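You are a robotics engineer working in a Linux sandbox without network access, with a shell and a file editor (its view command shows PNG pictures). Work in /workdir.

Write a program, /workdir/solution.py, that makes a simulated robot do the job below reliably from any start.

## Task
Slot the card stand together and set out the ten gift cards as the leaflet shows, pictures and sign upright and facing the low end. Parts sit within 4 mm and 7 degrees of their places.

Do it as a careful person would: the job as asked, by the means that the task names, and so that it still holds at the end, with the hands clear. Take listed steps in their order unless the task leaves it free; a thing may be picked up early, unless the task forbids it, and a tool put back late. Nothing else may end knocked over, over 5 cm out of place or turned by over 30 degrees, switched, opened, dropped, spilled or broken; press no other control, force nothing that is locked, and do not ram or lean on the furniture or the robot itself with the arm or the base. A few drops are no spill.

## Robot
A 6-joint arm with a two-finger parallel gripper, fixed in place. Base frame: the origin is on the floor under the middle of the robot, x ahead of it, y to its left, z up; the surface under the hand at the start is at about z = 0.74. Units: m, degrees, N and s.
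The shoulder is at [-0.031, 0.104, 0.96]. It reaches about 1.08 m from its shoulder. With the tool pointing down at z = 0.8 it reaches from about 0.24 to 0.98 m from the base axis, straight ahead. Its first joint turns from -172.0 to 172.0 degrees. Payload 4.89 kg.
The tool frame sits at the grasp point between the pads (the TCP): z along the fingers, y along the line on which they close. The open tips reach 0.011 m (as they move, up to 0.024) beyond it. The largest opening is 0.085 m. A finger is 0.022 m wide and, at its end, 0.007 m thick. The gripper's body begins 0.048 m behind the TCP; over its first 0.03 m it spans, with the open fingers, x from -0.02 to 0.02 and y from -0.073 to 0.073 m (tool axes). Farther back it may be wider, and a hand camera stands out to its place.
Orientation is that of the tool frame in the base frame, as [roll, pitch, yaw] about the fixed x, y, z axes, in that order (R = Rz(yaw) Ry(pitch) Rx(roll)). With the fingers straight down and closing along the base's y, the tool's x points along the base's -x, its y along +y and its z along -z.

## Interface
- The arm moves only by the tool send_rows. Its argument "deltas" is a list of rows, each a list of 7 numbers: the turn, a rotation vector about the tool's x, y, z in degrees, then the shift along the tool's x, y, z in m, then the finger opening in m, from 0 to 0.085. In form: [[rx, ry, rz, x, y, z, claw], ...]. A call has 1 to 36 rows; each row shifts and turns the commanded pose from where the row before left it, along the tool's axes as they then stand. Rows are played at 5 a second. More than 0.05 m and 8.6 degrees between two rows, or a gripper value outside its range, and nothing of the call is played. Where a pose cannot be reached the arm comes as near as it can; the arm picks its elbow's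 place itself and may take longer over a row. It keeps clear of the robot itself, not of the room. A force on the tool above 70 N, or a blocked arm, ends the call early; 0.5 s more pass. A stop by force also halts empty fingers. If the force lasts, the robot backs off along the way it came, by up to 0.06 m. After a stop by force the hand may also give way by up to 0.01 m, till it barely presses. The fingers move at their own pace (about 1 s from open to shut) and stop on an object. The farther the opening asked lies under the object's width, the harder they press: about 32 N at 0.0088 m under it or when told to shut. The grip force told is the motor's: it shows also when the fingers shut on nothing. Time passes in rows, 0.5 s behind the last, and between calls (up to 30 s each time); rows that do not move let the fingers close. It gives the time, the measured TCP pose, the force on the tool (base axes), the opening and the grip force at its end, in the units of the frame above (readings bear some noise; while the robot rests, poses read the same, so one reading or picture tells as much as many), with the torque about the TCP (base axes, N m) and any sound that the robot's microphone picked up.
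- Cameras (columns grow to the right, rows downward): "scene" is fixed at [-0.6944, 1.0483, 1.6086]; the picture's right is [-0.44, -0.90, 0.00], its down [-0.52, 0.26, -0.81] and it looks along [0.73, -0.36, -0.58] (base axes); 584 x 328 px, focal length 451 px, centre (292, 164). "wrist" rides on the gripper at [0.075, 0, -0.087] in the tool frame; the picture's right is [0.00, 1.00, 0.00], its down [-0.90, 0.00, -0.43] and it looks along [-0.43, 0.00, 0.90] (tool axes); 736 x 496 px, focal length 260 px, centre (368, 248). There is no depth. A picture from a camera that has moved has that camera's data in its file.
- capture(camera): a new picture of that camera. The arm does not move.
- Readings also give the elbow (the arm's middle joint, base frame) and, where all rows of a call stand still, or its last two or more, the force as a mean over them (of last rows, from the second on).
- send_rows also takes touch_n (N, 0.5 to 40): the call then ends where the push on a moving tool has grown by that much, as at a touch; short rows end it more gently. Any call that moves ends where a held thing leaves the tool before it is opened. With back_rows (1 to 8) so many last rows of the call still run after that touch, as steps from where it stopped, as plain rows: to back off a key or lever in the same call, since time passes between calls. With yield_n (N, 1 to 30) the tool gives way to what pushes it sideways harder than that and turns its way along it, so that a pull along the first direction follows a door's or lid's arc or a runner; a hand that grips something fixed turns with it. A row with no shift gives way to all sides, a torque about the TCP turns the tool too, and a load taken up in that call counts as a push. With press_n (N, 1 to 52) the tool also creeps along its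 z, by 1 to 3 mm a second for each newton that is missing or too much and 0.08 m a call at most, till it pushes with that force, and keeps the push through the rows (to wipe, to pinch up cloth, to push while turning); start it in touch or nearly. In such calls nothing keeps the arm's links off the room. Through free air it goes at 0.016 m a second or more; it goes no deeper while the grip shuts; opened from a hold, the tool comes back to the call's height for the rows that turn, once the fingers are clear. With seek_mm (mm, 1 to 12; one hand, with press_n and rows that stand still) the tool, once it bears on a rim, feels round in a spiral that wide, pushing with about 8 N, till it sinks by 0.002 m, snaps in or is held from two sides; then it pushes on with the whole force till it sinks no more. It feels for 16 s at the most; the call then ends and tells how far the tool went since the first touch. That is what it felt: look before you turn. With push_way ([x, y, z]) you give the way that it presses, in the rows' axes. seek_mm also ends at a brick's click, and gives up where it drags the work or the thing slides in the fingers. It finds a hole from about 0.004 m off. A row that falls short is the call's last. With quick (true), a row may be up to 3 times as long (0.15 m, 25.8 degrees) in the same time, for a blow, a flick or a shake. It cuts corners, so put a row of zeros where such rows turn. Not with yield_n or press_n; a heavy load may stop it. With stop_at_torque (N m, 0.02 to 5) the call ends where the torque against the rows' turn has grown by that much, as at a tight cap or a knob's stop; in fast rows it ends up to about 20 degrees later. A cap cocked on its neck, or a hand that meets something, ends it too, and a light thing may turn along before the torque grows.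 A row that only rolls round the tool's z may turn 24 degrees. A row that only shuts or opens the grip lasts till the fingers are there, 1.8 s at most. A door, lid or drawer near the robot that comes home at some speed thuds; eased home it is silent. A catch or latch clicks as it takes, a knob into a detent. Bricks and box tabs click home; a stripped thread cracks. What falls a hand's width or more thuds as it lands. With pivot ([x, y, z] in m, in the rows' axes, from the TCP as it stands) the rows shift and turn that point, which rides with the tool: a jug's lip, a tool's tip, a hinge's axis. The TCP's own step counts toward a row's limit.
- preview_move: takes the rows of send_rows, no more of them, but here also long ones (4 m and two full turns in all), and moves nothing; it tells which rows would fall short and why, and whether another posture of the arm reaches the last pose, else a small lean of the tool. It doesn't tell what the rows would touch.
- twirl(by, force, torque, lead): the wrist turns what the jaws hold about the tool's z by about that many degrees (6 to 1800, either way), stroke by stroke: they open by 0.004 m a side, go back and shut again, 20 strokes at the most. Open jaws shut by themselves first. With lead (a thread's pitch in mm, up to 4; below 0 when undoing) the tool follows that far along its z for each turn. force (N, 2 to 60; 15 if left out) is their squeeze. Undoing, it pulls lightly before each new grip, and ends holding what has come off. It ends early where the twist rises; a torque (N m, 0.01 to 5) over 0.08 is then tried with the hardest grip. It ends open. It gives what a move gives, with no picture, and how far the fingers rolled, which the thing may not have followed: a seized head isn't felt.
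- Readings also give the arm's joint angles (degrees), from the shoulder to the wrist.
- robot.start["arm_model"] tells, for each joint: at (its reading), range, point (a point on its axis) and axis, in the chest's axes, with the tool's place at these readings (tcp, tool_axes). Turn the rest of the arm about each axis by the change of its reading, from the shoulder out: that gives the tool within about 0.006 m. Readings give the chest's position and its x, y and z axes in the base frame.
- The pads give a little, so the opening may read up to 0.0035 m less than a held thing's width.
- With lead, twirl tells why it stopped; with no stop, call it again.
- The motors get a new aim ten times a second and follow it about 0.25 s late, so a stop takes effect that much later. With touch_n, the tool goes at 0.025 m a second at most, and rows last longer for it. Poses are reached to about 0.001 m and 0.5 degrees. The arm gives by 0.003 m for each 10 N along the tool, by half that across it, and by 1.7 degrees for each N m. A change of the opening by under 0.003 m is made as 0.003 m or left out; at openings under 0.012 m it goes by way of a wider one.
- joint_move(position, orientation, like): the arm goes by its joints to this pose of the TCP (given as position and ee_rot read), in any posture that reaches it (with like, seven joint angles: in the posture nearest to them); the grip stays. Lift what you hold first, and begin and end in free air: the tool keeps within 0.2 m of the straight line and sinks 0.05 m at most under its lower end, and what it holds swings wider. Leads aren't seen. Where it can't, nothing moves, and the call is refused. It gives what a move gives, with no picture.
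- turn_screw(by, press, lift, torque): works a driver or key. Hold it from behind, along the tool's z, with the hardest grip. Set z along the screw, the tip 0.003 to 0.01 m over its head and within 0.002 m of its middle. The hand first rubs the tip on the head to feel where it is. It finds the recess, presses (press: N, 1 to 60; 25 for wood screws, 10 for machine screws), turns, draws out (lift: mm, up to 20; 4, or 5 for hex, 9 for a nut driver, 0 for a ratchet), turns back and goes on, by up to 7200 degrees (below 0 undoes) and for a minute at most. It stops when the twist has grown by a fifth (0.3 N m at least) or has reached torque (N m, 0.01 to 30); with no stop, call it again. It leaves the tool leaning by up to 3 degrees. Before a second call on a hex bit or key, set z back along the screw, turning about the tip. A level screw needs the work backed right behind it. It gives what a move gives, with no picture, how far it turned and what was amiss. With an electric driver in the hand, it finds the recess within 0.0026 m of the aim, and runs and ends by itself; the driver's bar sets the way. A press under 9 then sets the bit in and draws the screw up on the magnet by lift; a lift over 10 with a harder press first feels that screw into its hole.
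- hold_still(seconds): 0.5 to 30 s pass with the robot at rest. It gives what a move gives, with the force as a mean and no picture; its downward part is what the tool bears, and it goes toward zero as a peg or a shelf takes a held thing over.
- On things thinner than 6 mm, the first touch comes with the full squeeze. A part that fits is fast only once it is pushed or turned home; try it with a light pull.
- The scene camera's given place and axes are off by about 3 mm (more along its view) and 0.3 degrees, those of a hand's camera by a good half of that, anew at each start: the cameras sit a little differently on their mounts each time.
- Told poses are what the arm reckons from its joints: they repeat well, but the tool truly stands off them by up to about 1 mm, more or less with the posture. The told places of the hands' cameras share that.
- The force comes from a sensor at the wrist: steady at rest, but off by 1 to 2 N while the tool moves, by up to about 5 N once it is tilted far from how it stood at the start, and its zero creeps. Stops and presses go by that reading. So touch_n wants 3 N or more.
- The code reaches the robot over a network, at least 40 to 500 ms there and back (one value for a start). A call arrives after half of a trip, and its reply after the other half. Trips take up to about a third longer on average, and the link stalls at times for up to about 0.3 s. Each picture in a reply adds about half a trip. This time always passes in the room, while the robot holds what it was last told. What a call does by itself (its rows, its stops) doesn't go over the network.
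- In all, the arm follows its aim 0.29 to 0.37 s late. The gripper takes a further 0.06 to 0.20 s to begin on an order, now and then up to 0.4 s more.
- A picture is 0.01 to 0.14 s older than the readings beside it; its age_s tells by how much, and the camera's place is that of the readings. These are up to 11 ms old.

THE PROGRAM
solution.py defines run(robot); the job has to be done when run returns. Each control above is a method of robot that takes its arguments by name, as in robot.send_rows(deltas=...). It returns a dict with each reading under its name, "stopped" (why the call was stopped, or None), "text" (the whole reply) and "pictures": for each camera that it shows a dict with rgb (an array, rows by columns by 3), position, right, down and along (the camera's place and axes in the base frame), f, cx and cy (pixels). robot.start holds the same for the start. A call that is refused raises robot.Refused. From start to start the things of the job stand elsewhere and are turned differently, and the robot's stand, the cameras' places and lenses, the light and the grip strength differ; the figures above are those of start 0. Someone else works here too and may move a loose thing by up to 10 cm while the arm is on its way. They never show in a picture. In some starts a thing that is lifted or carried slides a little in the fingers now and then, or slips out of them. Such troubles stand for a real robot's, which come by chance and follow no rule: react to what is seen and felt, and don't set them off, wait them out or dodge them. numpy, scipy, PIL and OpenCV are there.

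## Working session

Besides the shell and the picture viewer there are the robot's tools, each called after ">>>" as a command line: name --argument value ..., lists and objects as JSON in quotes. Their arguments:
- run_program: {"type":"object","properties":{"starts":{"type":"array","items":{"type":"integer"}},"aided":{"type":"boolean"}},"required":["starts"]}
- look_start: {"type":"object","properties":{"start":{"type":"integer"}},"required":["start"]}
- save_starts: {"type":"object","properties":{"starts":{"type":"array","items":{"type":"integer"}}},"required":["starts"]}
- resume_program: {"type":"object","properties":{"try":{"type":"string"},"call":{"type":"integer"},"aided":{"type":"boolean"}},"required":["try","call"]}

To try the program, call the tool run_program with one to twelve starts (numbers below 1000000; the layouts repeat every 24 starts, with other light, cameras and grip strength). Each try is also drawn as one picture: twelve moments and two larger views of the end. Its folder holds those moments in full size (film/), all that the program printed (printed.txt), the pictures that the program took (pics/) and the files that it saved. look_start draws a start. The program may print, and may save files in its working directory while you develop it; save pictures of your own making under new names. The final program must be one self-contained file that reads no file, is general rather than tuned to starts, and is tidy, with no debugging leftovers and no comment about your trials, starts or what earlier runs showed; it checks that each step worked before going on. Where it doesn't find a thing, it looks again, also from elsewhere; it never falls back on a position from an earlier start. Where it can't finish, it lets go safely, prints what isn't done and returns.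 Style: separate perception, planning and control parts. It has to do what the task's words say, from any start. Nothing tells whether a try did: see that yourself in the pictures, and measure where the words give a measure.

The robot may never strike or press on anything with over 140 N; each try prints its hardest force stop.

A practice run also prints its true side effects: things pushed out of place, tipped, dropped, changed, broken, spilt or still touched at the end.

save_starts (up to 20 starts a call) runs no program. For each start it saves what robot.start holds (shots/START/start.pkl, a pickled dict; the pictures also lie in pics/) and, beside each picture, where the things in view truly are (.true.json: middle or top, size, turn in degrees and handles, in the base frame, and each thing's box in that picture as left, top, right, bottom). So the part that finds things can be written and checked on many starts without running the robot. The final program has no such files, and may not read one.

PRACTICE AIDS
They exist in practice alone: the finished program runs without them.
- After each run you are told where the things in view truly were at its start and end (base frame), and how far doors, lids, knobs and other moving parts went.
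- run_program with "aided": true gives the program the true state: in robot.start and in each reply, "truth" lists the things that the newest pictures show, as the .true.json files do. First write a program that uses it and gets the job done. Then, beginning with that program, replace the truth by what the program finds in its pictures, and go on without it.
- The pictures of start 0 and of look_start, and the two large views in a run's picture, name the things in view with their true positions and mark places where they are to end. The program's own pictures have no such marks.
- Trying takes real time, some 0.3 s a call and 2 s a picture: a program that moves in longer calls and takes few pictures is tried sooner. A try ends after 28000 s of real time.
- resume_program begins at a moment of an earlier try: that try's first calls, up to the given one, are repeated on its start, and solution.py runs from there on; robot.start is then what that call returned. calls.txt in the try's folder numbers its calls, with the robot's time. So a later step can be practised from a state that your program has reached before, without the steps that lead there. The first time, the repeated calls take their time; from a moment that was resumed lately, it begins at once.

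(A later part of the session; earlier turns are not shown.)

```bash
cd /workdir && sed -n 1,330p src/m3_perception.py
```

```text
# ======================================================================================
# Perception: cameras and the fitting of shapes to pictures
# ======================================================================================

LINEAR_LIGHT = (np.arange(256, dtype=np.float32) / 255) ** 2.2


def white_of(rgb):
    """The colour of white in a picture: that of its bright, nearly grey parts."""
    colours = rgb[::3, ::3].reshape(-1, 3).astype(np.float32) + 1
    greyish = colours[(colours.min(1) > 0.78 * colours.max(1)) & (colours.min(1) > 70)]
    if len(greyish) < 200:
        return np.full(3, np.percentile(colours, 90))
    return np.median(greyish[greyish.sum(1) >= np.percentile(greyish.sum(1), 40)], axis=0)


def bits_of(colours):
    return sum(1 << ANY.index(colour) for colour in set(colours))


class View:
    """A picture with its camera's pose; for the hand's camera also the tool's pose and opening."""

    def __init__(self, picture, tool=None, opening=None, white=None):
        self.rgb = np.ascontiguousarray(picture["rgb"][..., :3], np.uint8)
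        axes = np.stack([picture["right"], picture["down"], picture["along"]], axis=1)
        self.camera = pose_of(Rotation.from_matrix(axes).as_matrix(), np.array(picture["position"]) * 1000)
        self.focal, self.centre = picture["f"], np.array([picture["cx"], picture["cy"]]) - 0.5
        self.tool, self.opening = tool, opening
        self.white = white_of(self.rgb) if white is None else white

    def gripper(self):
        """The gripper as far as it may hide things, with a margin."""
        solids = gripper_solids(self.tool, self.opening) if self.tool is not None else []
        return [solid._replace(boxes=solid.boxes + [[-1.5], [1.5]]) for solid in solids]

    def project(self, points, camera=None):
        """The pixels and depths of points of the base frame."""
        local = apply(inverse(self.camera if camera is None else camera), points)
        depth = local[..., 2]
        return self.focal * local[..., :2] / np.maximum(depth, 1.0)[..., None] + self.centre, depth

    def shows(self, points, solids=(), margin=6):
        """Which points lie in the picture, with neither the gripper nor the solids in front."""
        pixels, depth = self.project(points)
        seen = (depth > 20) & (pixels > margin).all(-1) & (pixels < 2 * self.centre - margin).all(-1)
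        seen[seen] = ~hidden(self.camera[:3, 3], points[seen], [*solids, *self.gripper()])
        return seen

    def colours(self, pixels):
        """The picture between its pixels, in linear light."""
        light = LINEAR_LIGHT[self.rgb]
        where = [pixels[..., 1], pixels[..., 0]]
        return np.stack([map_coordinates(light[..., c], where, order=1, mode="nearest") for c in range(3)], -1)

    def shades(self, points):
        """The colours seen at points of the base frame, with white as 1."""
        return self.colours(self.project(points)[0]) ** (1 / 2.2) * 255 / self.white

    def hues(self):
        """The nearest of the kit's colours at every second pixel, as a bit."""
        shade = np.log(cv2.GaussianBlur(self.rgb, (0, 0), 0.7)[::2, ::2] / self.white + 0.03)
        hue = shade[..., None, [0, 2]] - shade[..., None, [1]]
        distance = np.linalg.norm(hue - np.array(list(HUES.values())), axis=-1)
        dark = shade.mean(-1) < np.log(0.36)
        distance[dark, ANY.index("white")] = distance[~dark, ANY.index("black")] = np.inf
        return 1 << distance.argmin(-1)

    def render(self, solids):
        """The depth and the colour bits that the solids and the gripper give to every second pixel."""
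        rows, columns = self.hues.shape
        pixels = np.stack(np.meshgrid(np.arange(columns), np.arange(rows)), -1) * 2
        rays = np.dstack([(pixels - self.centre) / self.focal, np.ones((rows, columns))])
        depths, expected = np.full((rows, columns), np.inf), np.full((rows, columns), bits_of(BACKGROUND))
        for pose, boxes, colours in [*solids, *self.gripper()]:
            local = inverse(pose) @ self.camera
            for block, corners, depth in zip(boxes, *self.project(apply(pose, corners_of(boxes)))):
                if not colours or depth.max() < 1:
                    continue
                low, high = np.clip([corners.min(0) / 2, corners.max(0) / 2 + 2], 0, 9999).astype(int)
                window = np.s_[low[1]:high[1], low[0]:high[0]] if depth.min() > 1 else np.s_[:, :]
                ray = rays[window] @ local[:3, :3].T + 1e-9
                near, far = (block[0] - local[:3, 3]) / ray, (block[1] - local[:3, 3]) / ray
                enter, leave = np.minimum(near, far).max(-1), np.maximum(near, far).min(-1)
                hit = (enter < leave) & (enter > 0) & (enter < depths[window])
                depths[window][hit], expected[window][hit] = enter[hit], bits_of(colours)
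        return depths, expected

    def plan(self, frame, x_range, y_range, cell):
        """The picture redrawn on the x-y plane of a frame, and which of its cells are in sight."""
        x, y = np.meshgrid(np.arange(*x_range, cell), np.arange(*y_range, cell))
        points = apply(frame, np.stack([x, y, np.zeros_like(x)], -1))
        pixels = self.project(points)[0].astype(np.float32)
        image = cv2.remap(self.rgb, pixels[..., 0], pixels[..., 1], cv2.INTER_LINEAR).astype(np.float32)
        coarse = points[::4, ::4]
        seen = self.shows(coarse.reshape(-1, 3), margin=2).reshape(coarse.shape[:2]).astype(np.uint8)
        seen = cv2.resize(cv2.erode(seen, np.ones((3, 3))), None, fx=4, fy=4, interpolation=cv2.INTER_NEAREST)
        return image, seen[:x.shape[0], :x.shape[1]] > 0


class EdgeMarks:
    """Points along those edges of a shape that a view should show."""

    def __init__(self, view, shape, pose, solids, spacing=6.0):
        length = np.linalg.norm(shape.end - shape.start, axis=1)
        depth = np.maximum(view.project(apply(pose, (shape.start + shape.end) / 2))[1], 80)
        counts = np.maximum(np.round(length * view.focal / depth / spacing), 1).astype(int)
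        edge = np.repeat(np.arange(len(counts)), counts)
        share = np.concatenate([(np.arange(n) + 0.5) / n for n in counts])
        run = (shape.end - shape.start)[edge] / length[edge, None]
        points = shape.start[edge] + run * (share * length[edge])[:, None]
        pixels = view.project(apply(pose, points))[0]
        along = view.project(apply(pose, points + run))[0] - pixels
        scale = np.linalg.norm(along, axis=1) + 1e-9
        across = np.stack([along[:, 1], -along[:, 0]], 1) / scale[:, None]
        inward = view.project(apply(pose, points + shape.inward[edge]))[0] - pixels
        across *= np.where((across * inward).sum(1) < 0, -1, 1)[:, None]
        keep = np.minimum(share, 1 - share) * length[edge] * scale > 1.5
        keep &= view.shows(apply(pose, points), [*solids, Solid(pose, shape.boxes, ANY)])
        self.view, self.edge, self.points, self.pixels = view, edge[keep], points[keep], pixels[keep]
        self.across, self.contrast = across[keep], shape.contrast[edge][keep]
        self.axis = np.abs(run[keep]).argmax(1)

    def match(self, reach):
        """Finds, within reach pixels across each edge, the step in the picture that it belongs to."""
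        offsets = np.arange(-reach - 2, reach + 2.01, 0.25)
        along = self.across[:, ::-1] * (1, -1)
        probes = (self.pixels[:, None, None] + self.across[:, None, None] * offsets[:, None, None]
                  + along[:, None, None] * np.array([-1.0, 0.0, 1.0])[:, None])
        profile = self.view.colours(probes).mean(2)
        slope = gaussian_filter1d(profile, 2.5, axis=1, order=1) * 4
        steepness = np.linalg.norm(slope, axis=2)
        steepness *= self.contrast[:, None] * slope[..., 0] >= 0
        level = np.linalg.norm(gaussian_filter1d(profile, 4, axis=1), axis=2)
        strength = (steepness / (level + 0.03))[:, 1:-1]
        peak = (steepness[:, 1:-1] >= steepness[:, :-2]) & (steepness[:, 1:-1] > steepness[:, 2:])
        peak &= (np.abs(offsets[1:-1]) <= reach) & (strength > 0.05)
        merit = peak * np.sqrt(strength) * np.exp(-0.5 * (offsets[1:-1] / (0.7 * reach)) ** 2)
        best, rows = merit.argmax(1) + 1, np.arange(len(merit))
        before, at, after = (steepness[rows, best + i] for i in (-1, 0, 1))
        offset = offsets[best] + 0.125 * (before - after) / np.minimum(before - 2 * at + after, -1e-9)
        self.found = merit.any(1)
        self.target = self.pixels + self.across * np.where(self.found, offset, 0)[:, None]
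        return self

    def misfit(self, pose, camera=None):
        """How far, in pixels, each point of the shape at this pose is from its matched step."""
        pixels = self.view.project(apply(pose, self.points), camera)[0]
        return np.where(self.found, ((pixels - self.target) * self.across).sum(1), 9.0)


def robust_solve(misfit, start, spread, tolerance):
    """Gauss-Newton on pixel misfits, with a prior of the given spread around zero on each unknown."""
    values, noise = np.array(start, float), 0.5
    for _ in range(6):
        residual = misfit(values)
        jacobian = np.stack([(misfit(values + 0.01 * e) - residual) / 0.01 for e in np.eye(len(values))], 1)
        weighted = jacobian.T / (1 + (residual / tolerance) ** 2) / noise ** 2
        normal = weighted @ jacobian + np.diag(1 / spread ** 2)
        values -= np.linalg.solve(normal, weighted @ residual + values / spread ** 2)
    return values


class Fit:
    """A shape's pose as found in pictures.

    share is the part of its edge points that bear it out, support that of the worst direction.
    """

    def __init__(self, pose, marks):
        self.pose, self.marks = pose, marks
        agree = np.concatenate([np.abs(m.misfit(pose)) < 0.9 for m in marks])
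        axis = np.concatenate([m.axis for m in marks])
        groups = [agree[axis == i] for i in range(3)]
        self.support = min((group.mean() for group in groups if len(group) >= 7), default=0.0)
        self.share = agree.mean() if len(agree) >= 12 else 0.0


def fit_shape(views, shape, guess, spread, solids=(), reaches=(5, 3, 2, 2), start=None, pivot=(0, 0, 0)):
    """Moves a shape from the guess (or from start) until its edges lie on those of the pictures.

    spread tells how far off the guess may be, along and about the shape's axes through pivot.
    """
    base, back = guess @ shift(*pivot), shift(*-np.array(pivot, float))
    values = np.zeros(6) if start is None else difference(base, start @ shift(*pivot))
    for reach in reaches:
        marks = [EdgeMarks(view, shape, base @ twist(values) @ back, solids).match(reach) for view in views]
        values = robust_solve(lambda v: np.concatenate([m.misfit(base @ twist(v) @ back) for m in marks]),
                              values, np.array(spread, float), reach / 5)
    return Fit(base @ twist(values) @ back, marks)


def edge_contrast(view, shape, guess, moves, solids=(), blur=1.2):
    """How much contrast the shape's edges meet at each of the poses guess @ move."""
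    marks = EdgeMarks(view, shape, guess, solids, spacing=8.0)
    if len(marks.points) < 8:
        return np.zeros(len(moves))
    image = cv2.GaussianBlur(np.log(view.rgb + np.float32(25)), (0, 0), blur)
    slope_x, slope_y = (cv2.Sobel(image, cv2.CV_32F, i, 1 - i) * blur / 8 for i in (1, 0))
    scores = []
    for move in moves:
        pixels = view.project(apply(guess @ move, marks.points))[0]
        column, row = np.clip(np.round(pixels), 0, 2 * view.centre - 1).astype(int).T
        slope = slope_x[row, column] * marks.across[:, :1] + slope_y[row, column] * marks.across[:, 1:]
        steepness = np.linalg.norm(slope, axis=1) * (marks.contrast * slope[:, 0] >= 0)
        scores.append(np.mean(steepness / (steepness + 0.12)))
    return np.array(scores)


def search_shape(view, shape, guess, moves, solids=(), blur=1.2):
    return guess @ moves[edge_contrast(view, shape, guess, moves, solids, blur).argmax()]


def grid_of_moves(pivot=(0, 0, 0), **ranges):
    """All combinations of shifts x, y, z and turns rx, ry, rz, each given as (limit, step)."""
    ticks = [np.arange(-ranges[k][0], ranges[k][0] + 1e-6, ranges[k][1]) if k in ranges else [0.0]
             for k in ("x", "y", "z", "rx", "ry", "rz")]
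    there = shift(*pivot)
    back = inverse(there)
    return [there @ twist(step) @ back for step in itertools.product(*ticks)]


def calibrate(views, board, solids):
    """The board's pose and the error of the hand camera's mount, from views at several angles."""
    told = [view.camera for view in views]
    spread = np.array([20, 20, 20, 0.02, 0.02, 5, 1.5, 1.5, 2.0, 0.2, 0.2, 0.2])
    values = np.zeros(12)
    for reach in (7, 5, 3, 2, 2):
        marks = [EdgeMarks(view, BOARD, board @ twist(values[:6]), solids).match(reach) for view in views]

        def misfit(v):
            return np.concatenate([m.misfit(board @ twist(v[:6]), camera @ twist(v[6:]))
                                   for m, camera in zip(marks, told)])

        values = robust_solve(misfit, values, spread, reach / 5)
        for view, camera in zip(views, told):
            view.camera = camera @ twist(values[6:])
    return Fit(board @ twist(values[:6]), marks), twist(values[6:])


# ======================================================================================
# Perception: finding things without a good guess
# ======================================================================================

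EDGE_WORTH = 8.0        # a millimetre of edge tells as much as so many square millimetres of colour


def match_turned(image, template, anchor, angles):
    """Correlates an image with a template at each angle: the best score and angle of each cell.

    anchor is the template's cell (column, row) that the result refers to.
    """
    radius = int(np.hypot(*np.maximum(anchor, np.subtract(template.shape[::-1], anchor)))) + 1
    best, best_angle = np.full(image.shape, -np.inf, np.float32), np.zeros(image.shape)
    for angle in angles:
        matrix = cv2.getRotationMatrix2D(tuple(map(float, anchor)), -float(angle), 1.0)
        matrix[:, 2] += radius - np.array(anchor)
        kernel = cv2.warpAffine(template, matrix, (2 * radius + 1, 2 * radius + 1))
        score = cv2.filter2D(image, -1, kernel, borderType=cv2.BORDER_CONSTANT)
        best_angle[score > best] = angle
        best = np.maximum(best, score)
    return best, best_angle


def find_tray(views):
    """The kit's frame, roughly, from the green mat with the board on it; and how well it matches."""
    cell, extent = 6.0, (-1200.0, 1200.0)
    level = shift(z=SURFACE_HEIGHT - TABLE_Z + MAT_Z)
    votes, counts = 0.0, 0.0
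    for view in views:
        image, seen = view.plan(level, extent, extent, cell)
        red, green, blue = np.moveaxis(image / view.white + 0.02, -1, 0)
        mat = (green > 1.08 * red) & (blue < 1.08 * green) & (blue > 0.95 * red) & (green > 0.2)
        votes, counts = votes + np.where(mat, 1.0, -0.2) * seen, counts + seen
    x, y = np.meshgrid(np.arange(-450, 451, cell), np.arange(-258, 145, cell))
    on_mat = (x > MAT_X[0]) & (x < MAT_X[1]) & (y > MAT_Y[0]) & (y < MAT_Y[1])
    on_board = (np.abs(x) < 125) & (np.abs(y) < 86)
    template = np.where(on_board, -2.0, np.where(on_mat, 1.0, -1.0)).astype(np.float32)
    template = (template - template.mean()) / (on_mat & ~on_board).sum()
    image = (votes / np.maximum(counts, 1)).astype(np.float32)
    score, angle = match_turned(image, template, (450 / cell, 258 / cell), np.arange(0, 360, 3))
    row, column = np.unravel_index(score.argmax(), score.shape)
    origin = shift(extent[0] + column * cell, extent[0] + row * cell, SURFACE_HEIGHT - TABLE_Z)
    return origin @ turn(Z, angle[row, column]), score.max()


def find_board(view, guess):
    coarse = search_shape(view, BOARD, guess, grid_of_moves(x=(36, 4), y=(36, 4), rz=(6, 1.5)), blur=2.5)
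    return fit_shape([view], BOARD, coarse, (10, 10, 10, 0.05, 0.05, 3), reaches=(8, 5, 3, 2))


def is_wood(colours):
    """Which colours, with white as 1, are those of the pale wood's lit faces."""
    red, green, blue = np.moveaxis(colours + 0.02, -1, 0)
    return (red > 1.25 * blue) & (red > green) & (red < 1.5 * green) & (red > 0.4)


def read_rail(view, pose, names, solids):
    """Which rail lies along the pose's x axis, and where: the best (agreement, name, pose).

    The rails are told apart by the dark slots and sockets on their middle line.
    """
    along = np.arange(-260.0, 260.1)
    points = apply(pose, [[(x, y, 0) for y in (-8.5, -1.5, 0.0, 1.5, 8.5)] for x in along])
    seen = view.shows(points.reshape(-1, 3), solids).reshape(-1, 5).all(1)
    colours = view.shades(points)
    wood, light = is_wood(colours[:, [0, 4]]).mean(1), colours.sum(-1)
    dimming = 1 - light[:, 1:4].min(1) / (light[:, [0, 4]].min(1) + 0.01)
    dark, black = np.clip((dimming - 0.03) / 0.2, 0, 1), np.clip((dimming - 0.15) / 0.3, 0, 1)
    x = np.abs(np.arange(-160.0, 160.1))
    inside, best = x < RAIL_LENGTH / 2, (0.0, None, pose)
    for name in names:
        slots, sockets = RAIL_HOLES[name]
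        slot = (np.abs(x[:, None] - slot_places(slots)) < SLOT_LENGTH / 2).any(1)
        socket = sockets & (np.abs(x - SOCKET_X) < SOCKET_WIDTH / 2)
        wrong = sum(np.correlate(found * seen, expected * 1.0) for found, expected in (
            (1 - wood, inside), (wood, ~inside), (1 - dark, slot), (1 - black, socket), (black, inside & ~slot & ~socket)))
        visible = np.correlate(seen * 1.0, np.ones_like(x))
        agreement = (1 - wrong / np.maximum(visible, 1)) * (visible > 200)
        place = agreement.argmax()
        best = max(best, (agreement[place], name, pose @ shift(place - 100.0)), key=lambda entry: entry[0])
    return best


def find_rails(view, kit, names, solids):
    """The poses of the rails that lie on the mat in a view, by name."""
    cell, x_range, y_range = 3.0, (-450.0, 600.0), (-420.0, 270.0)
    level = kit @ shift(z=MAT_Z + RAIL_HEIGHT)
    image, seen = view.plan(level, x_range, y_range, cell)
```

```bash
cd /workdir && sed -n 331,613p src/m3_perception.py
```

```text
    wood = np.where(seen, is_wood(image / view.white), 0.3).astype(np.float32)
    x, y = np.meshgrid(np.arange(-156, 157, cell), np.arange(-27, 28, cell))
    inside = (np.abs(x) < RAIL_LENGTH / 2) & (np.abs(y) < RAIL_WIDTH / 2)
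    template = np.where(inside, 1 / inside.sum(), -1 / (~inside).sum()).astype(np.float32)
    score, angle = match_turned(wood, template, (156 / cell, 27 / cell), np.arange(0, 180, 2))
    found, moves, shape = [], grid_of_moves(y=(9, 1), rz=(2.5, 0.5)), RAILS["three slot rail"]
    while score.max() > 0.25 and len(found) < 8:
        row, column = np.unravel_index(score.argmax(), score.shape)
        guess = level @ shift(x_range[0] + column * cell, y_range[0] + row * cell) @ turn(Z, angle[row, column])
        run = turn(Z, angle[row, column])[:2, 0] * RAIL_LENGTH / 2 / cell
        cv2.line(score, *(np.round((column, row) + sign * run).astype(int).tolist() for sign in (-1, 1)), 0.0, 12)
        found.append(read_rail(view, search_shape(view, shape, guess, moves, solids), names, solids))
    rails = {}
    found.sort(key=lambda entry: entry[0])
    for agreement, name, pose in found:
        if agreement > 0.8:
            fit = fit_shape([view], RAILS[name], pose, (3, 2, 0.3, 0.2, 0.05, 1), solids, reaches=(3, 2, 2))
            if fit.support > 0.65:
                rails[name] = fit.pose
    return rails


def board_white(views, board, solids):
    """The colour of white for the hand's camera, from that of the bare board."""
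    points = apply(board, BOARD.tiles[(BOARD.normals[:, 2] > 0)])
    colours = [view.shades(points[view.shows(points, solids)]) * view.white for view in views]
    return np.median(np.concatenate(colours), axis=0) / BOARD_COLOUR


def hues_at(view, points, solids):
    """The colour bits at those of the points that a view shows."""
    column, row = np.round(view.project(points[view.shows(points, solids)])[0] / 2).astype(int).T
    return view.hues[row, column]


def name_cards(view, holders, solids):
    """The colour of the card in each holder, and the share of its border that shows it, at the least."""
    border = CARD.tiles[CARD.plain & (CARD.tiles[:, 1] < -0.9) & (CARD.tiles[:, 2] > 50)]
    shares = np.zeros((len(holders), len(CARD_COLOURS)))
    for lean in (-6, -4, -2, 0, 3, 6):
        cards = [Solid(holder @ turn(X, lean), CARD.boxes, ANY) for holder in holders]
        for i, card in enumerate(cards):
            hues = hues_at(view, apply(card.pose, border), [*solids, *cards])
            found = [(hues == bits_of([colour])).sum() / max(len(hues), 6) for colour in CARD_COLOURS]
            shares[i] = np.maximum(shares[i], found)
    rows, columns = linear_sum_assignment(-shares)
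    return [CARD_COLOURS[i] for i in columns], shares[rows, columns].min()


class Evidence:
    """What pictures say for and against a thing of certain colours, the main one first, being at a place.

    A pixel speaks for it if it has such a colour and the known solids don't account for that; it
    speaks against it if it shows just what the known solids would show without the thing.
    """

    def __init__(self, views, colours, solids):
        self.layers = []
        for view in views:
            depths, expected = view.render(solids)
            for axis in (0, 1):
                expected = np.bitwise_or.reduce([np.roll(expected, step, axis) for step in (-1, 0, 1)])
            main, own, explained = (view.hues & bits > 0 for bits in (bits_of(colours[:1]), bits_of(colours), expected))
            blobs = cv2.blur((own & ~explained).astype(np.float32), (3, 3)) > 0.5
            values = np.where(explained, np.select([main, own], [0.15, -0.3], -1.0), own & blobs)
            self.layers.append((view, np.pad(depths, 1), np.pad(values, 1)))

    def at(self, points):
        """For each view: its camera's place, the evidence at the points, and whether they are in sight."""
        for view, depths, values in self.layers:
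            pixels, depth = view.project(points)
            cells = np.clip(pixels / 2 + 1.5, 0, np.array(values.shape[::-1]) - 1).astype(int)
            seen = (depth > 20) & (depth < depths[cells[..., 1], cells[..., 0]] + 1.0)
            yield view.camera[:3, 3], values[cells[..., 1], cells[..., 0]] * seen, seen

    def weigh(self, shape, poses):
        """The evidence for the shape at each pose, and the area that it is drawn from."""
        rotations = np.swapaxes(poses[:, :3, :3], 1, 2)
        points, normals = shape.tiles @ rotations + poses[:, None, :3, 3], shape.normals @ rotations
        total, area = 0.0, 0.0
        for eye, value, seen in self.at(points):
            rays = eye - points
            size = np.maximum((normals * rays).sum(-1), 0) / np.linalg.norm(rays, axis=-1)
            total += (size * np.where(shape.plain, value, np.maximum(value, 0))).sum(1)
            area += (size * seen * np.where(shape.plain, 1.0, 0.5)).sum(1)
        return total, area

    def share(self, shape, pose):
        """The evidence for the shape at one pose, from -1 to about 1."""
        total, area = self.weigh(shape, pose[None])
        return total[0] / max(area[0], 200.0)


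def measure(view, shape, colours, guess, spread, wobbles, solids, reaches):
    """The fit of a shape that stands at about the guess, give or take one of the wobbles; and the evidence for it."""
    evidence, starts = Evidence([view], colours, solids), np.array([guess @ wobble for wobble in wobbles])
    weights = evidence.weigh(shape, starts)[0]
    merits = weights / max(np.abs(weights).max(), 200.0) + 2 * edge_contrast(view, shape, guess, wobbles, solids)
    fits = [fit_shape([view], shape, starts[i], spread, solids, reaches) for i in np.argsort(-merits)[:6]]
    shares = [evidence.share(shape, fit.pose) for fit in fits]
    return max(zip(fits, shares), key=lambda found: found[0].share + found[1])


def is_missing(views, shape, colours, pose, solids, name=''):
    """Whether views that have the place in plain sight speak against a shape being at this pose."""
    if sum(view.shows(apply(pose, shape.tiles), solids).mean() for view in views) < 0.8:
        return False
    fit = fit_shape(views, shape, pose, (1.0, 1.0, 0.7, 2.0, 0.5, 0.5), solids, (3, 2, 2))
    note('      audit', name, 'edges %.2f evidence %.2f' % (fit.share, Evidence(views, colours, solids).share(shape, fit.pose)), difference(pose, fit.pose))
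    return fit.share + Evidence(views, colours, solids).share(shape, fit.pose) < 0.45


class Outlines:
    """How near to an edge in the pictures, of the right direction, the edges of a shape lie.

    Those edges in the pictures that the known solids account for are left out.
    """

    DIRECTIONS = 8

    def __init__(self, evidence, shape):
        self.shape, self.layers = shape, []
        lengths = np.linalg.norm(shape.end - shape.start, axis=1)
        counts = np.ceil(lengths / (0.03 * lengths.max() + 6)).astype(int)
        self.edge = np.repeat(np.arange(len(counts)), counts)
        shares = np.concatenate([(np.arange(n) + 0.5) / n for n in counts])
        self.points = shape.start[self.edge] + (shape.end - shape.start)[self.edge] * shares[:, None]
        self.normals, self.lengths = np.cross(shape.end - shape.start, shape.inward), (lengths / counts)[self.edge]
        for view, depths, _ in evidence.layers:
            image = cv2.GaussianBlur(np.log(view.rgb + np.float32(25)), (0, 0), 1.0)
            slopes = np.stack([cv2.Sobel(image, cv2.CV_32F, i, 1 - i) for i in (1, 0)])
            slope_x, slope_y = np.take_along_axis(slopes, np.square(slopes).sum(0).argmax(-1)[None, ..., None], -1)[..., 0]
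            edges = cv2.Canny((slope_x * 1000).astype(np.int16), (slope_y * 1000).astype(np.int16), 110, 220, L2gradient=True)
            depths = depths[1:-1, 1:-1]
            creases = np.abs(cv2.Laplacian(1 / depths, cv2.CV_64F)) * np.minimum(depths, 1e4) * view.focal > 0.3
            edges[cv2.resize(creases.astype(np.uint8), edges.shape[::-1]) > 0] = 0
            direction = np.arctan2(slope_x, -slope_y) / np.pi * self.DIRECTIONS
            distances = [cv2.distanceTransform(((edges == 0) | (np.abs(
                (direction - k + self.DIRECTIONS / 2) % self.DIRECTIONS - self.DIRECTIONS / 2) > 0.8)).astype(np.uint8), cv2.DIST_L2, 3)
                for k in range(self.DIRECTIONS)]
            self.layers.append((view, depths, np.array(distances)))

    def weigh(self, poses, reach):
        """For each pose, the length of the edges that are within reach pixels of a picture's, less some for the others."""
        rotations, positions = np.swapaxes(poses[:, :3, :3], 1, 2), poses[:, None, :3, 3]
        points, starts, ends = (p @ rotations + positions for p in (self.points, self.shape.start, self.shape.end))
        total = 0.0
        for view, depths, distances in self.layers:
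            pixels, depth = view.project(points)
            run = view.project(ends)[0] - view.project(starts)[0]
            direction = np.round(np.arctan2(run[..., 1], run[..., 0]) / np.pi * self.DIRECTIONS).astype(int) % self.DIRECTIONS
            facing = ((self.normals @ rotations) * (view.camera[:3, 3] - starts)).sum(-1) > 0
            column, row = np.moveaxis(np.clip(np.round(pixels), 0, 2 * view.centre - 1).astype(int), -1, 0)
            seen = (np.abs(pixels - view.centre) < view.centre).all(-1) & (depth > 20) & (depth < depths[row // 2, column // 2] + 3)
            near = np.maximum(1 - distances[direction[:, self.edge], row, column] / reach, 0)
            total += ((near - 0.25) * (seen & facing[:, self.edge])) @ self.lengths
        return total


def hunt(evidence, outlines, shape, kit, place, count=6):
    """The likeliest poses of a shape that may lie any way up near a place in the kit's frame."""
    random = np.random.default_rng(0)
    ticks = np.arange(-240, 241, 8.0)
    cells = np.stack(np.meshgrid(place[0] + ticks, place[1] + ticks, np.arange(TABLE_Z + 2, 200, 6.0)), -1).reshape(-1, 3)
    cells = apply(kit, cells[is_over_table(cells)])
    votes = sum(value for _, value, _ in evidence.at(cells))
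    cells = cells[np.argsort(-votes - random.random(len(votes)) * 0.5)[:600]]
    radii = np.sqrt(np.square(shape.tiles - shape.middle).mean(0))
    levers = np.sqrt(np.square(radii).sum() - np.square(radii))

    def poses_of(rotations, middles):
        poses = np.tile(np.eye(4), (len(middles), 1, 1))
        poses[:, :3, :3], poses[:, :3, 3] = rotations, middles - rotations @ shape.middle
        return poses

    def merits(rotations, middles, step):
        poses = poses_of(rotations, middles)
        return evidence.weigh(shape, poses)[0] + EDGE_WORTH * outlines.weigh(poses, 2 + 1.5 * step)

    def distinct(rotations, middles, scores, apart):
        """The poses that are unlike all better ones, the best first."""
        order = np.argsort(-scores)[:600]
        marks = np.c_[middles, ((rotations * radii) @ np.swapaxes(rotations, 1, 2)).reshape(-1, 9)][order]
        return order[~np.tril(np.linalg.norm(marks[:, None] - marks, axis=2) < apart, -1).any(1)]

    seeds = 3000
    angles = random.uniform(-180, 180, (seeds, 3))
    angles[::2, :2] = random.integers(4, size=(seeds // 2, 2)) * 90
    rotations = Rotation.from_euler("xyz", angles, degrees=True).as_matrix()
    offsets = shape.middle - shape.tiles[random.integers(len(shape.tiles), size=seeds)]
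    middles = cells[random.integers(len(cells), size=seeds)] + (rotations @ offsets[..., None])[..., 0] * 0.7
    scores = merits(rotations, middles, 8.0)
    for most, tries, step in ((200, 2, 8.0), (80, 4, 5.0), (30, 10, 2.5), (12, 24, 1.0)):
        order = distinct(rotations, middles, scores, 2 + step)[:most]
        rotations, middles, kept = rotations[order], middles[order], len(order)
        scores = merits(rotations, middles, step)
        for _ in range(18):
            moves = random.normal(size=(kept, tries, 6)) * (random.random((kept, tries, 6)) < 0.4) * step
            spins = Rotation.from_rotvec(moves[..., 3:].reshape(-1, 3) / levers).as_matrix()
            turned = rotations[:, None] @ spins.reshape(kept, tries, 3, 3)
            moved = middles[:, None] + (rotations[:, None] @ moves[..., :3, None])[..., 0]
            tried = merits(turned.reshape(-1, 3, 3), moved.reshape(-1, 3), step).reshape(kept, tries)
            better = np.flatnonzero(tried.max(1) > scores)
            best = tried.argmax(1)[better]
            rotations[better], middles[better] = turned[better, best], moved[better, best]
            scores[better] = tried[better, best]
    return poses_of(rotations, middles)[distinct(rotations, middles, scores, 2.0)[:count]]


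def plausibility(shape, pose, solids, kit):
    """From 1 down to 0 as a shape floats, or sinks into the tray, or sinks deeper than a slot into other things."""
    gaps = [Blocks(some).gaps(shape.blocks, pose, reach=20.0).min()
            for some in ([solid for solid in solids if solid.colours], [Solid(kit, GROUND, ())])]
    slot = SLOT_DEPTH if shape.thickness < 10 else NOTCH_DEPTH
    excess = max(gaps[0] - 2, -gaps[0] - slot - 1, -gaps[1] - 1.5, 0)
    return is_over_table(apply(inverse(kit) @ pose, shape.middle)) / (1 + (excess / 3) ** 2)


def find_loose(views, shape, colours, solids, kit, place, guesses):
    """The fit of a shape that stands at one of the guesses or lies any way up near a place, and the evidence for it."""
    evidence, best = Evidence(views, colours, solids), (-np.inf, None, 0.0)
    outlines, guesses = Outlines(evidence, shape), np.array(guesses)
    merits = evidence.weigh(shape, guesses)[0] + EDGE_WORTH * outlines.weigh(guesses, 3.0)
    starts = [(pose, (1.5, 1, 1, 2, 1, 1), (3, 2, 2)) for pose in guesses[np.argsort(-merits)[:4]]]
    starts += [(pose, (6, 6, 6, 8, 8, 8), reaches) for pose in hunt(evidence, outlines, shape, kit, place)
               for reaches in ((7, 5, 3, 2), (3, 2, 2))]
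    for pose, spread, reaches in starts:
        fit = fit_shape(views, shape, pose, spread, solids, reaches, pivot=shape.middle)
        total = evidence.weigh(shape, fit.pose[None])[0][0] + EDGE_WORTH * outlines.weigh(fit.pose[None], 2.5)[0]
        likely = plausibility(shape, fit.pose, solids, kit)
        if total * fit.share ** 3 * likely > best[0]:
            best = total * fit.share ** 3 * likely, fit, evidence.share(shape, fit.pose) * likely
    return best[1:]


def face_of(views, shape, pose, solids):
    """The print on a plate's front, from the view that shows the most of it; NaN where it doesn't."""
    (left, front, bottom), (right, _, top) = shape.boxes[0]
    x, z = np.meshgrid(np.arange(left + 5, right - 4.9), np.arange(bottom + 10, top - 9.9))
    points = apply(pose, np.stack([x, np.full_like(x, front), z], -1))
    best = (0.15, np.full((*x.shape, 3), np.nan))
    for view in views:
        ray = view.camera[:3, 3] - points.mean((0, 1))
        seen = view.shows(points.reshape(-1, 3), solids).reshape(*x.shape, 1) * np.ones(3)
        merit = seen.mean() * -pose[:3, 1] @ ray / np.linalg.norm(ray)
        if merit > best[0]:
            shades = np.log(view.shades(points) + 0.1) * seen
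            fine, coarse = (cv2.GaussianBlur(shades, (0, 0), blur) / (cv2.GaussianBlur(seen, (0, 0), blur) + 1e-9)
                            for blur in (1.2, 5.0))
            best = merit, np.where(seen > 0, fine - coarse, np.nan)
    return best[1]


def likeness(face, known):
    """The correlation of two prints at their best small offset, lessened if the first is faint; None if little was seen."""
    scores = []
    for offset in itertools.product((-2, -1, 0, 1, 2), repeat=2):
        moved = np.roll(face, offset, (0, 1))
        both = ~np.isnan(moved + known).any(-1)
        if both.mean() > 0.3:
            first, second = moved[both], known[both]
            scores.append((first * second).mean() / (max(first.std(), 0.4 * second.std()) * second.std()))
    return max(scores, default=None)


def orient(views, shape, pose, known, solids):
    """The pose of a printed plate turned so that it agrees with its known print; and whether that was seen."""
    poses = [pose @ flip for flip in shape.flips()]
    scores = [likeness(face_of(views, shape, flipped, solids), known) for flipped in poses]
    note('      orient', scores)
    best = max(range(4), key=lambda i: 0.4 if scores[i] is None else scores[i])
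    return poses[best], scores[best] is not None and scores[best] > 0.4


def orient_rail(views, shape, pose, solids):
    """The pose of a rail rolled so that its slots are where they are seen, or else underneath."""
    rolls = [pose @ shape.turned(X, angle) for angle in (0, 90, 180, 270)]
    fits = [fit_shape(views, BLANK_RAIL, roll, (4, 3, 3, 8, 1, 1), solids, (3, 2, 2), pivot=shape.middle) for roll in rolls]
    fits = [fit_shape(views, shape, fit.pose, (3, 1, 1, 2, 0.5, 0.5), solids, (3, 2, 2), pivot=shape.middle) for fit in fits]
    best = max(fits, key=lambda fit: fit.share)
    return best.pose if best.share > 0.65 else min(rolls, key=lambda roll: roll[2, 2])
```

```bash
cd /workdir && sed -n 1,330p src/m4_planning.py
```

```text
# ======================================================================================
# Planning: reach and paths
# ======================================================================================

HOVER = 35.0        # how far the fingers come in along their length
MARGINS = (1.5, 0.3)    # that the hand keeps from all else, if it can and at the least
STEEPEST = 76.0     # the hand's largest angle from the vertical
RISE = np.outer([6, 12, 20, 30, 42, 56, 72, 90, 110, 130, 150], Z)


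class Setback(Exception):
    """A step did not go as planned."""


class Dropped(Setback):
    """The part in the hand has slipped out."""


class Kinematics:
    """The arm's joints, from the model that the robot tells at the start."""

    LINK_RADIUS = 58.0

    def __init__(self, start):
        model, chest = start["arm_model"], np.array(start["chest position"]) * 1000
        used = [i for i, axis in enumerate(model["axis"]) if np.any(axis)]
        self.at, self.range = np.array(model["at"])[used], np.array(model["range"])[used]
        self.axes = [np.array(model["axis"][i]) / np.linalg.norm(model["axis"][i]) for i in used]
        self.points = np.array(model["point"])[used] * 1000 + chest
        axes = Rotation.from_euler("xyz", start["ee_rot"], degrees=True).as_matrix()
        self.tool = pose_of(axes, np.array(model["tcp"]) * 1000 + chest)

    def azimuth(self, tool):
        """About what the first joint reads at this pose of the tool."""
        x, y, _ = apply(tool, (0, 0, -240)) - self.points[0]
        return np.degrees(np.arctan2(y, x)) - 10

    def rough_roll(self, tool):
        return wrap(self.azimuth(tool) + 180 - heading(tool @ FINGERS_DOWN))

    def roll(self, tool):
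        """What the last joint reads at this pose of the tool; exactly so where it is near its end."""
        rough = self.rough_roll(tool)
        posture = self.posture(tool) if abs(rough) > 140 else None
        return rough if posture is None else posture[0][5]

    def posture(self, target):
        """The joints' angles and places with the tool at the target and the elbow up, or None."""
        angles = np.array([self.azimuth(target), 30, 80, 110, 90, self.rough_roll(target)])
        for _ in range(25):
            pose, axes, points = np.eye(4), [], []
            for axis, point, angle in zip(self.axes, self.points, angles - self.at):
                axes.append(pose[:3, :3] @ axis)
                points.append(apply(pose, point))
                pose = pose @ shift(*point) @ turn(axis, angle) @ shift(*-point)
            pose = pose @ self.tool
            lever = 300.0
            spin = Rotation.from_matrix(target[:3, :3] @ pose[:3, :3].T).as_rotvec()
            error = np.r_[target[:3, 3] - pose[:3, 3], spin * lever]
            if np.linalg.norm(error) < 0.5:
                return np.r_[angles[:5], wrap(angles[5])], np.array(points)
            jacobian = np.hstack([np.cross(axes, pose[:3, 3] - np.array(points)), np.array(axes) * lever]).T
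            step = np.degrees(np.linalg.solve(jacobian.T @ jacobian + 100 * np.eye(6), jacobian.T @ error))
            angles = angles + step * min(1.0, 20 / np.abs(step).max())
        return None

    def line(self, start, end, step, angle):
        """Poses along a straight line; the hand leans over directly, and rolls the way round that its joint allows."""
        axis = np.cross(start[:3, 2], end[:3, 2])
        lean = np.degrees(np.arctan2(np.linalg.norm(axis), start[:3, 2] @ end[:3, 2]))
        axis /= np.linalg.norm(axis) + 1e-12
        allowed = self.roll(end) - self.roll(start) - wrap(self.azimuth(end) - self.azimuth(start))
        roll = allowed + wrap(heading(inverse(start) @ turn(axis, -lean) @ end) - allowed)
        travel = end[:3, 3] - start[:3, 3]
        count = max(1, int(np.ceil(max(np.linalg.norm(travel) / step, np.hypot(lean, roll) / angle) - 1e-6)))
        return [pose_of((turn(axis, lean * s) @ start @ turn(Z, roll * s))[:3, :3], start[:3, 3] + travel * s)
                for s in np.arange(1, count + 1) / count]


class Room:
    """The known things around the robot, and what they leave free for the arm and the hand."""

    CELL, EXTENT, HEADROOM = 4.0, 900.0, 12.0

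    def __init__(self, kinematics, kit, solids, suspected):
        self.kinematics, self.kit, self.into_kit = kinematics, kit, inverse(kit)
        self.solids, self.suspected = solids, suspected     # paths also avoid where lost parts may be
        self.blocks = Blocks(solids)

    def fits(self, tools, opening, margin):
        """Whether the hand is clear of all else, for each of its poses."""
        return self.blocks.gaps(hand_blocks(opening), tools).min(1) > margin

    def reaches(self, tool, bend=22.0):
        """Whether the arm gets there with a bent elbow, no joint near its end and its links clear."""
        posture = self.kinematics.posture(tool)
        if posture is None:
            return False
        (angles, joints), limits, radius = posture, self.kinematics.range, self.kinematics.LINK_RADIUS
        links = np.concatenate([np.linspace(a, b, 4) for a, b in zip(joints[2:], joints[3:])])
        return (angles[2] > bend and 22 < angles[4] < 158
                and np.all(angles > limits[:, 0] + 8) and np.all(angles < limits[:, 1] - 8)
                and apply(self.into_kit, links)[:, 0].max() < WALL_X - radius
                and self.blocks.distances(links).min() > radius + 8)

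    def works_at(self, tool):
        """Whether the arm gets there, and from there well up."""
        return self.reaches(tool) and self.reaches(raised(tool, 100), bend=14)

    def leads_to(self, tool, opening, margin):
        """Whether the hand is clear on its way from above, and in along its fingers."""
        inward = [tool @ shift(z=-HOVER * share) for share in (0, 0.2, 0.5, 1)]
        return self.fits([*inward, *shifted(inward[-1], RISE[1::2])], opening, margin).all()

    def admits(self, shape, poses, start):
        """For each pose, whether the shape gets no deeper into anything than a touch, or than it is at the start."""
        gaps = self.blocks.gaps(shape.blocks, [start, *poses])
        return (gaps[1:] > np.minimum(gaps[0], 0) - 1.0).all(1)

    def takes(self, shape, pose, margin):
        """Whether the shape can be lowered to just over the pose, with a margin all round."""
        return self.blocks.gaps(shape.blocks, shifted(raised(pose, margin), RISE)).min() > margin

    def way_out(self, shape, pose, grasp):
        """A shift that takes a held part to where it can rise freely, or None."""
        tool = pose @ grasp.tool

        def free(shifts):
            return self.admits(shape, shifted(pose, shifts), pose) & self.fits(shifted(tool, shifts), grasp.width, -0.3)

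        along = [axis for axis in (*pose[:3, [2, 0]].T, *-pose[:3, [2, 0]].T) if axis[2] > -0.05]
        level = [(self.kit @ turn(Z, angle))[:3, 0] + 0.1 * Z for angle in range(0, 360, 45)]
        for direction in (pose[:3, 2] if slant(pose[:3, 2]) < 9 else Z, Z, -tool[:3, 2], *along, *level):
            shifts = np.outer(np.arange(6, 110, 6), direction)
            for way in shifts[np.logical_and.accumulate(free(shifts))][2::3]:
                if free(way + RISE).all():
                    return way
        return None

    def cells(self, points):
        return np.clip((points[:, :2] + self.EXTENT) / self.CELL, 0, 2 * self.EXTENT / self.CELL - 1).astype(np.int32)

    def skyline(self):
        """The height of the tallest thing near each place."""
        heights = np.full((int(2 * self.EXTENT / self.CELL),) * 2, TABLE_Z, np.float32)
        blocks = [block for pose, boxes, _ in [*self.solids, *self.suspected]
                  for block in apply(self.into_kit @ pose, corners_of(boxes))]
        for corners in sorted(blocks, key=lambda c: c[:, 2].max()):
            cv2.fillConvexPoly(heights, cv2.convexHull(self.cells(corners)), float(corners[:, 2].max()))
        return cv2.dilate(heights, np.ones((5, 5)))

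    def lift(self, tool, points):
        """How far the tool must rise for the points that ride on it to be clear."""
        points = apply(self.into_kit @ tool, points)
        column, row = self.cells(points).T
        return max(0.0, (self.skyline[row, column] + self.HEADROOM - points[:, 2]).max())

    def route(self, start, goal, points):
        """A way from over the start to over the goal that stays low, but clears everything."""
        line = [start, *self.kinematics.line(start, goal, 10.0, 2.5)]
        levels, index = np.array([pose[2, 3] for pose in line]), np.arange(len(line))
        lifts = np.array([self.lift(pose, points) for pose in line])
        apart = np.abs(index[:, None] - index)
        needed = np.where(lifts > 0, levels + lifts, -np.inf) - 8.0 * np.maximum(apart - 2, 0)
        return [raised(pose, max(0.0, lift)) for pose, lift in zip(line, needed.max(1) - levels)]

    def viewpoints(self, place, height=150.0):
        """Poses of the hand from which its camera sees a place in the kit's frame from all sides."""
        for facing in (-90, 180, 90, 0, -135, -45, 135, 45):
            for tilt in (-20, -8):
                tool = hand_pose(self.kit, *place, facing, tilt) @ shift(30, 0, -height)
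                tool = raised(tool, self.lift(tool, hand_points(85.0)))
                if self.reaches(tool, bend=14):
                    yield tool
                    break


Grasp = collections.namedtuple("Grasp", "tool width")       # the tool's pose in a part's frame


def grasp_at(x, z, width, facing=0.0, lean=0.0, frame=np.eye(4)):
    """The grasp with the finger tips at (x, z) of a frame on the part, closing along its y.

    facing 0 puts the camera toward +x, 180 toward -x; lean tips the hand toward +x.
    """
    return Grasp(frame @ shift(x, 0, z) @ turn(Y, lean) @ turn(Z, facing) @ FINGERS_DOWN @ shift(z=-tip_reach(width)), width)


def hand_pose(frame, x, y, z, facing=-90.0, tilt=0.0):
    """The hand over a place; a tilt above zero turns the fingers toward the camera's side."""
    return frame @ shift(x, y, z) @ turn(Z, facing) @ FINGERS_DOWN @ turn(Y, tilt)


# ======================================================================================
# Planning: how each kind of part is handled
# ======================================================================================

def spiral(pitch_x, pitch_y, count, stretch=1.0):
    """Offsets around a place, the nearest first; they spread that much farther along x."""
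    cells = sorted(itertools.product(range(-8, 9), repeat=2), key=lambda c: np.hypot(c[0] / stretch, c[1]))
    return [(i * pitch_x, j * pitch_y) for i, j in cells[:count]]


class Part:
    """A piece of the kit.  Its origin lies where it is set in."""

    colours = WOOD              # by which it is known, the main one first
    printed = False             # whether its front and its top are told by a print
    turns = (0,)                # turns about z after which it looks the same
    play = (0.7, 0.5, 0.3, 1.0, 0.3, 0.4)       # how freely it stands in a slot
    wobbles, reaches = [np.eye(4)], (3, 2, 2)
    aside = 80.0                # how far beside the grasp it is looked at, so that its face shows
    gaps = (12.0, 9.0, 5.0, 3.0)    # room left beside it for each finger, the most first
    release = 4.0               # how far each finger backs off to let go
    sag = 20.0                  # how much lower it may hang after a slide in the fingers
    rim = holder_rim = TAB_DEPTH    # height over its seat, and over a holder, at which it begins to go in
    tilt = 0.0                  # it goes in with its top leaning toward the low end by this much
    setback = 0.0               # and first comes down this far behind its seat
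    press, squaring = 4.0, 4.0  # newtons with which it is pushed home, and flat onto the rim
    home = 1.5                  # it can't be blocked at less than this over its seat
    offsets = spiral(0.8, 0.7, 33, 2.5)         # where to try when it does not go in
    holders = ()                # where on the tray it can be stood
    stands = ()                 # the turns about y at which it stands on an edge
    rests = ()                  # where it can be laid down, as x, y, z and the turn about z

    def __init__(self, name, shape, pose, bearers=(), place=None):
        self.name, self.shape, self.pose, self.bearers, self.place = name, shape, pose, bearers, place
        self.outline, self.face = shape, None       # by which it is found, and its print as first seen
        self.done, self.oriented, self.tries, self.failures = False, True, 0, []
        self.last_seen, self.suspected = None, []   # once lost: where to look, and poses that it may have

    def solid(self):
        return Solid(self.pose, self.shape.boxes, self.colours)

    def obstacle(self):
        return self.solid()

    def distance(self, shape, pose):
        """How far a shape at a pose is from it, seen from above."""
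        own, other = apply(self.pose, self.shape.skin[::3]), apply(pose, shape.skin[::3])
        return np.linalg.norm(own[:, None, :2] - other[:, :2], axis=2).min()

    def seat(self):
        bearer = self.bearers[0].pose
        return shift(*apply(bearer, self.place[:3, 3])) @ turn(Z, heading(bearer @ self.place))

    def entering(self, seat, x=0.0, y=0.0, z=0.0):
        """Its pose on the way in, at an offset from the seat."""
        return seat @ shift(x, y, z) @ turn(X, self.tilt)

    def orient(self, views, pose, solids):
        """Its pose from that of its outline, and whether it is certain which way round it is."""
        return orient(views, self.shape, pose, self.face, solids) if self.face is not None else (pose, True)

    def misplacement(self, seat):
        return min((difference(seat, self.pose @ turn(Z, angle)) for angle in self.turns),
                   key=lambda error: np.linalg.norm(error[3:]))

    def sits_in(self, seat):
        return self.pose is not None and np.all(np.abs(self.misplacement(seat)) < self.tolerance)

    def pinches(self):
        """Grasps by which it can be taken off a bare top."""
        return []

    def resting(self, attitude):
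        """Its pose on a rest at the origin, from its attitude in an upright hand; None if that doesn't do."""
        points = apply(attitude, self.shape.skin)
        return shift(*-apply(attitude, self.shape.middle)[:2], -points[:, 2].min()) @ attitude


class Side(Part):
    colours, aside, sag, press, squaring = ("brown", "wood", "orange"), 60.0, 22.0, 8.0, 14.0
    tolerance = (2.5, 2.5, 1.8, 4.0, 1.2, 2.0)
    holders, stands, rests = SIDE_HOLDERS, (0, 90), ON_SIDE_HOLDERS

    def grasps(self):
        return [grasp_at(10, 36, PLATE, facing) for facing in (180, 0)]

    def pinches(self):
        height = STEPS[1][1] - NOTCH_DEPTH + TAB_DEPTH
        return flat_pinches(shift(z=height / 2 - TAB_DEPTH), height, [0.0])


class Rail(Part):
    """It goes in tilted: its front edge finds the steps' notches, and the hand clears the rail above."""

    colours, turns, play, reaches = ("wood", "brown"), (0, 180), (2.0, 2.0, 1.5, 0.5, 0.6, 1.0), (5, 3, 2, 2)
    aside, gaps, release = 0.0, (7.0, 4.0, 2.0, 1.2), 2.5
    rim, tilt, setback = NOTCH_DEPTH + RAIL_NOTCH, 8.0, 2.2
    offsets = (0.0, -0.7, 0.7, -1.4, 1.4, -0.35, 0.35, -1.05, 1.05, -2.1, 2.1, -2.8, 2.8, 0.0, -0.7, 0.7)
    tolerance = (3.0, 2.8, 1.9, 3.0, 0.65, 1.0)
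    rests = ((0, -164.5, 0, 0), *ON_MAT)
    HOLDS = (0, 20, -20, 40, -40, 60, -60, 80, -80)

    def __init__(self, *details):
        super().__init__(*details)
        self.outline = BLANK_RAIL

    def orient(self, views, pose, solids):
        return orient_rail(views, self.shape, pose, solids), True

    def seat(self):
        return self.bearers[0].pose @ self.place

    def entering(self, seat, x=0.0, y=0.0, z=0.0):
        ceiling = RAIL_NOTCH - RAIL_HEIGHT
        rise = RAIL_WIDTH / 2 * np.sin(np.radians(self.tilt))
        return seat @ shift(x, y, z + ceiling + rise) @ turn(X, self.tilt) @ shift(z=-ceiling)

    def grasps(self):
        return [grasp_at(x, -depth, RAIL_WIDTH, facing) for x in self.HOLDS
                for depth in (12, 9, 7, 5.5) for facing in (0, 180)]

    def pinches(self):
        sections = (RAIL_WIDTH, RAIL_HEIGHT), (RAIL_HEIGHT, RAIL_WIDTH)
        return [grasp_at(x, height / 2 - depth, width, facing, lean, shift(*self.shape.middle) @ turn(X, 90 * roll))
                for lean in (0, 25, -25) for x in self.HOLDS for depth in (13, 9, 6.5) for facing in (0, 180)
                for roll, (width, height) in enumerate(sections * 2)]

    def resting(self, attitude):
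        """Level; and if it isn't upright, leaning so that it rolls a quarter turn toward that."""
        attitude = turn(Y, np.degrees(np.arctan(attitude[2, 0] / attitude[0, 0]))) @ attitude
        if attitude[2, 2] > 0.5:
            return super().resting(attitude)
        if attitude[1, 2] > -0.5:
            return shift(y=5.0) @ super().resting(turn(X, 50 if attitude[2, 2] > -0.5 else 58) @ attitude)
        return None
```

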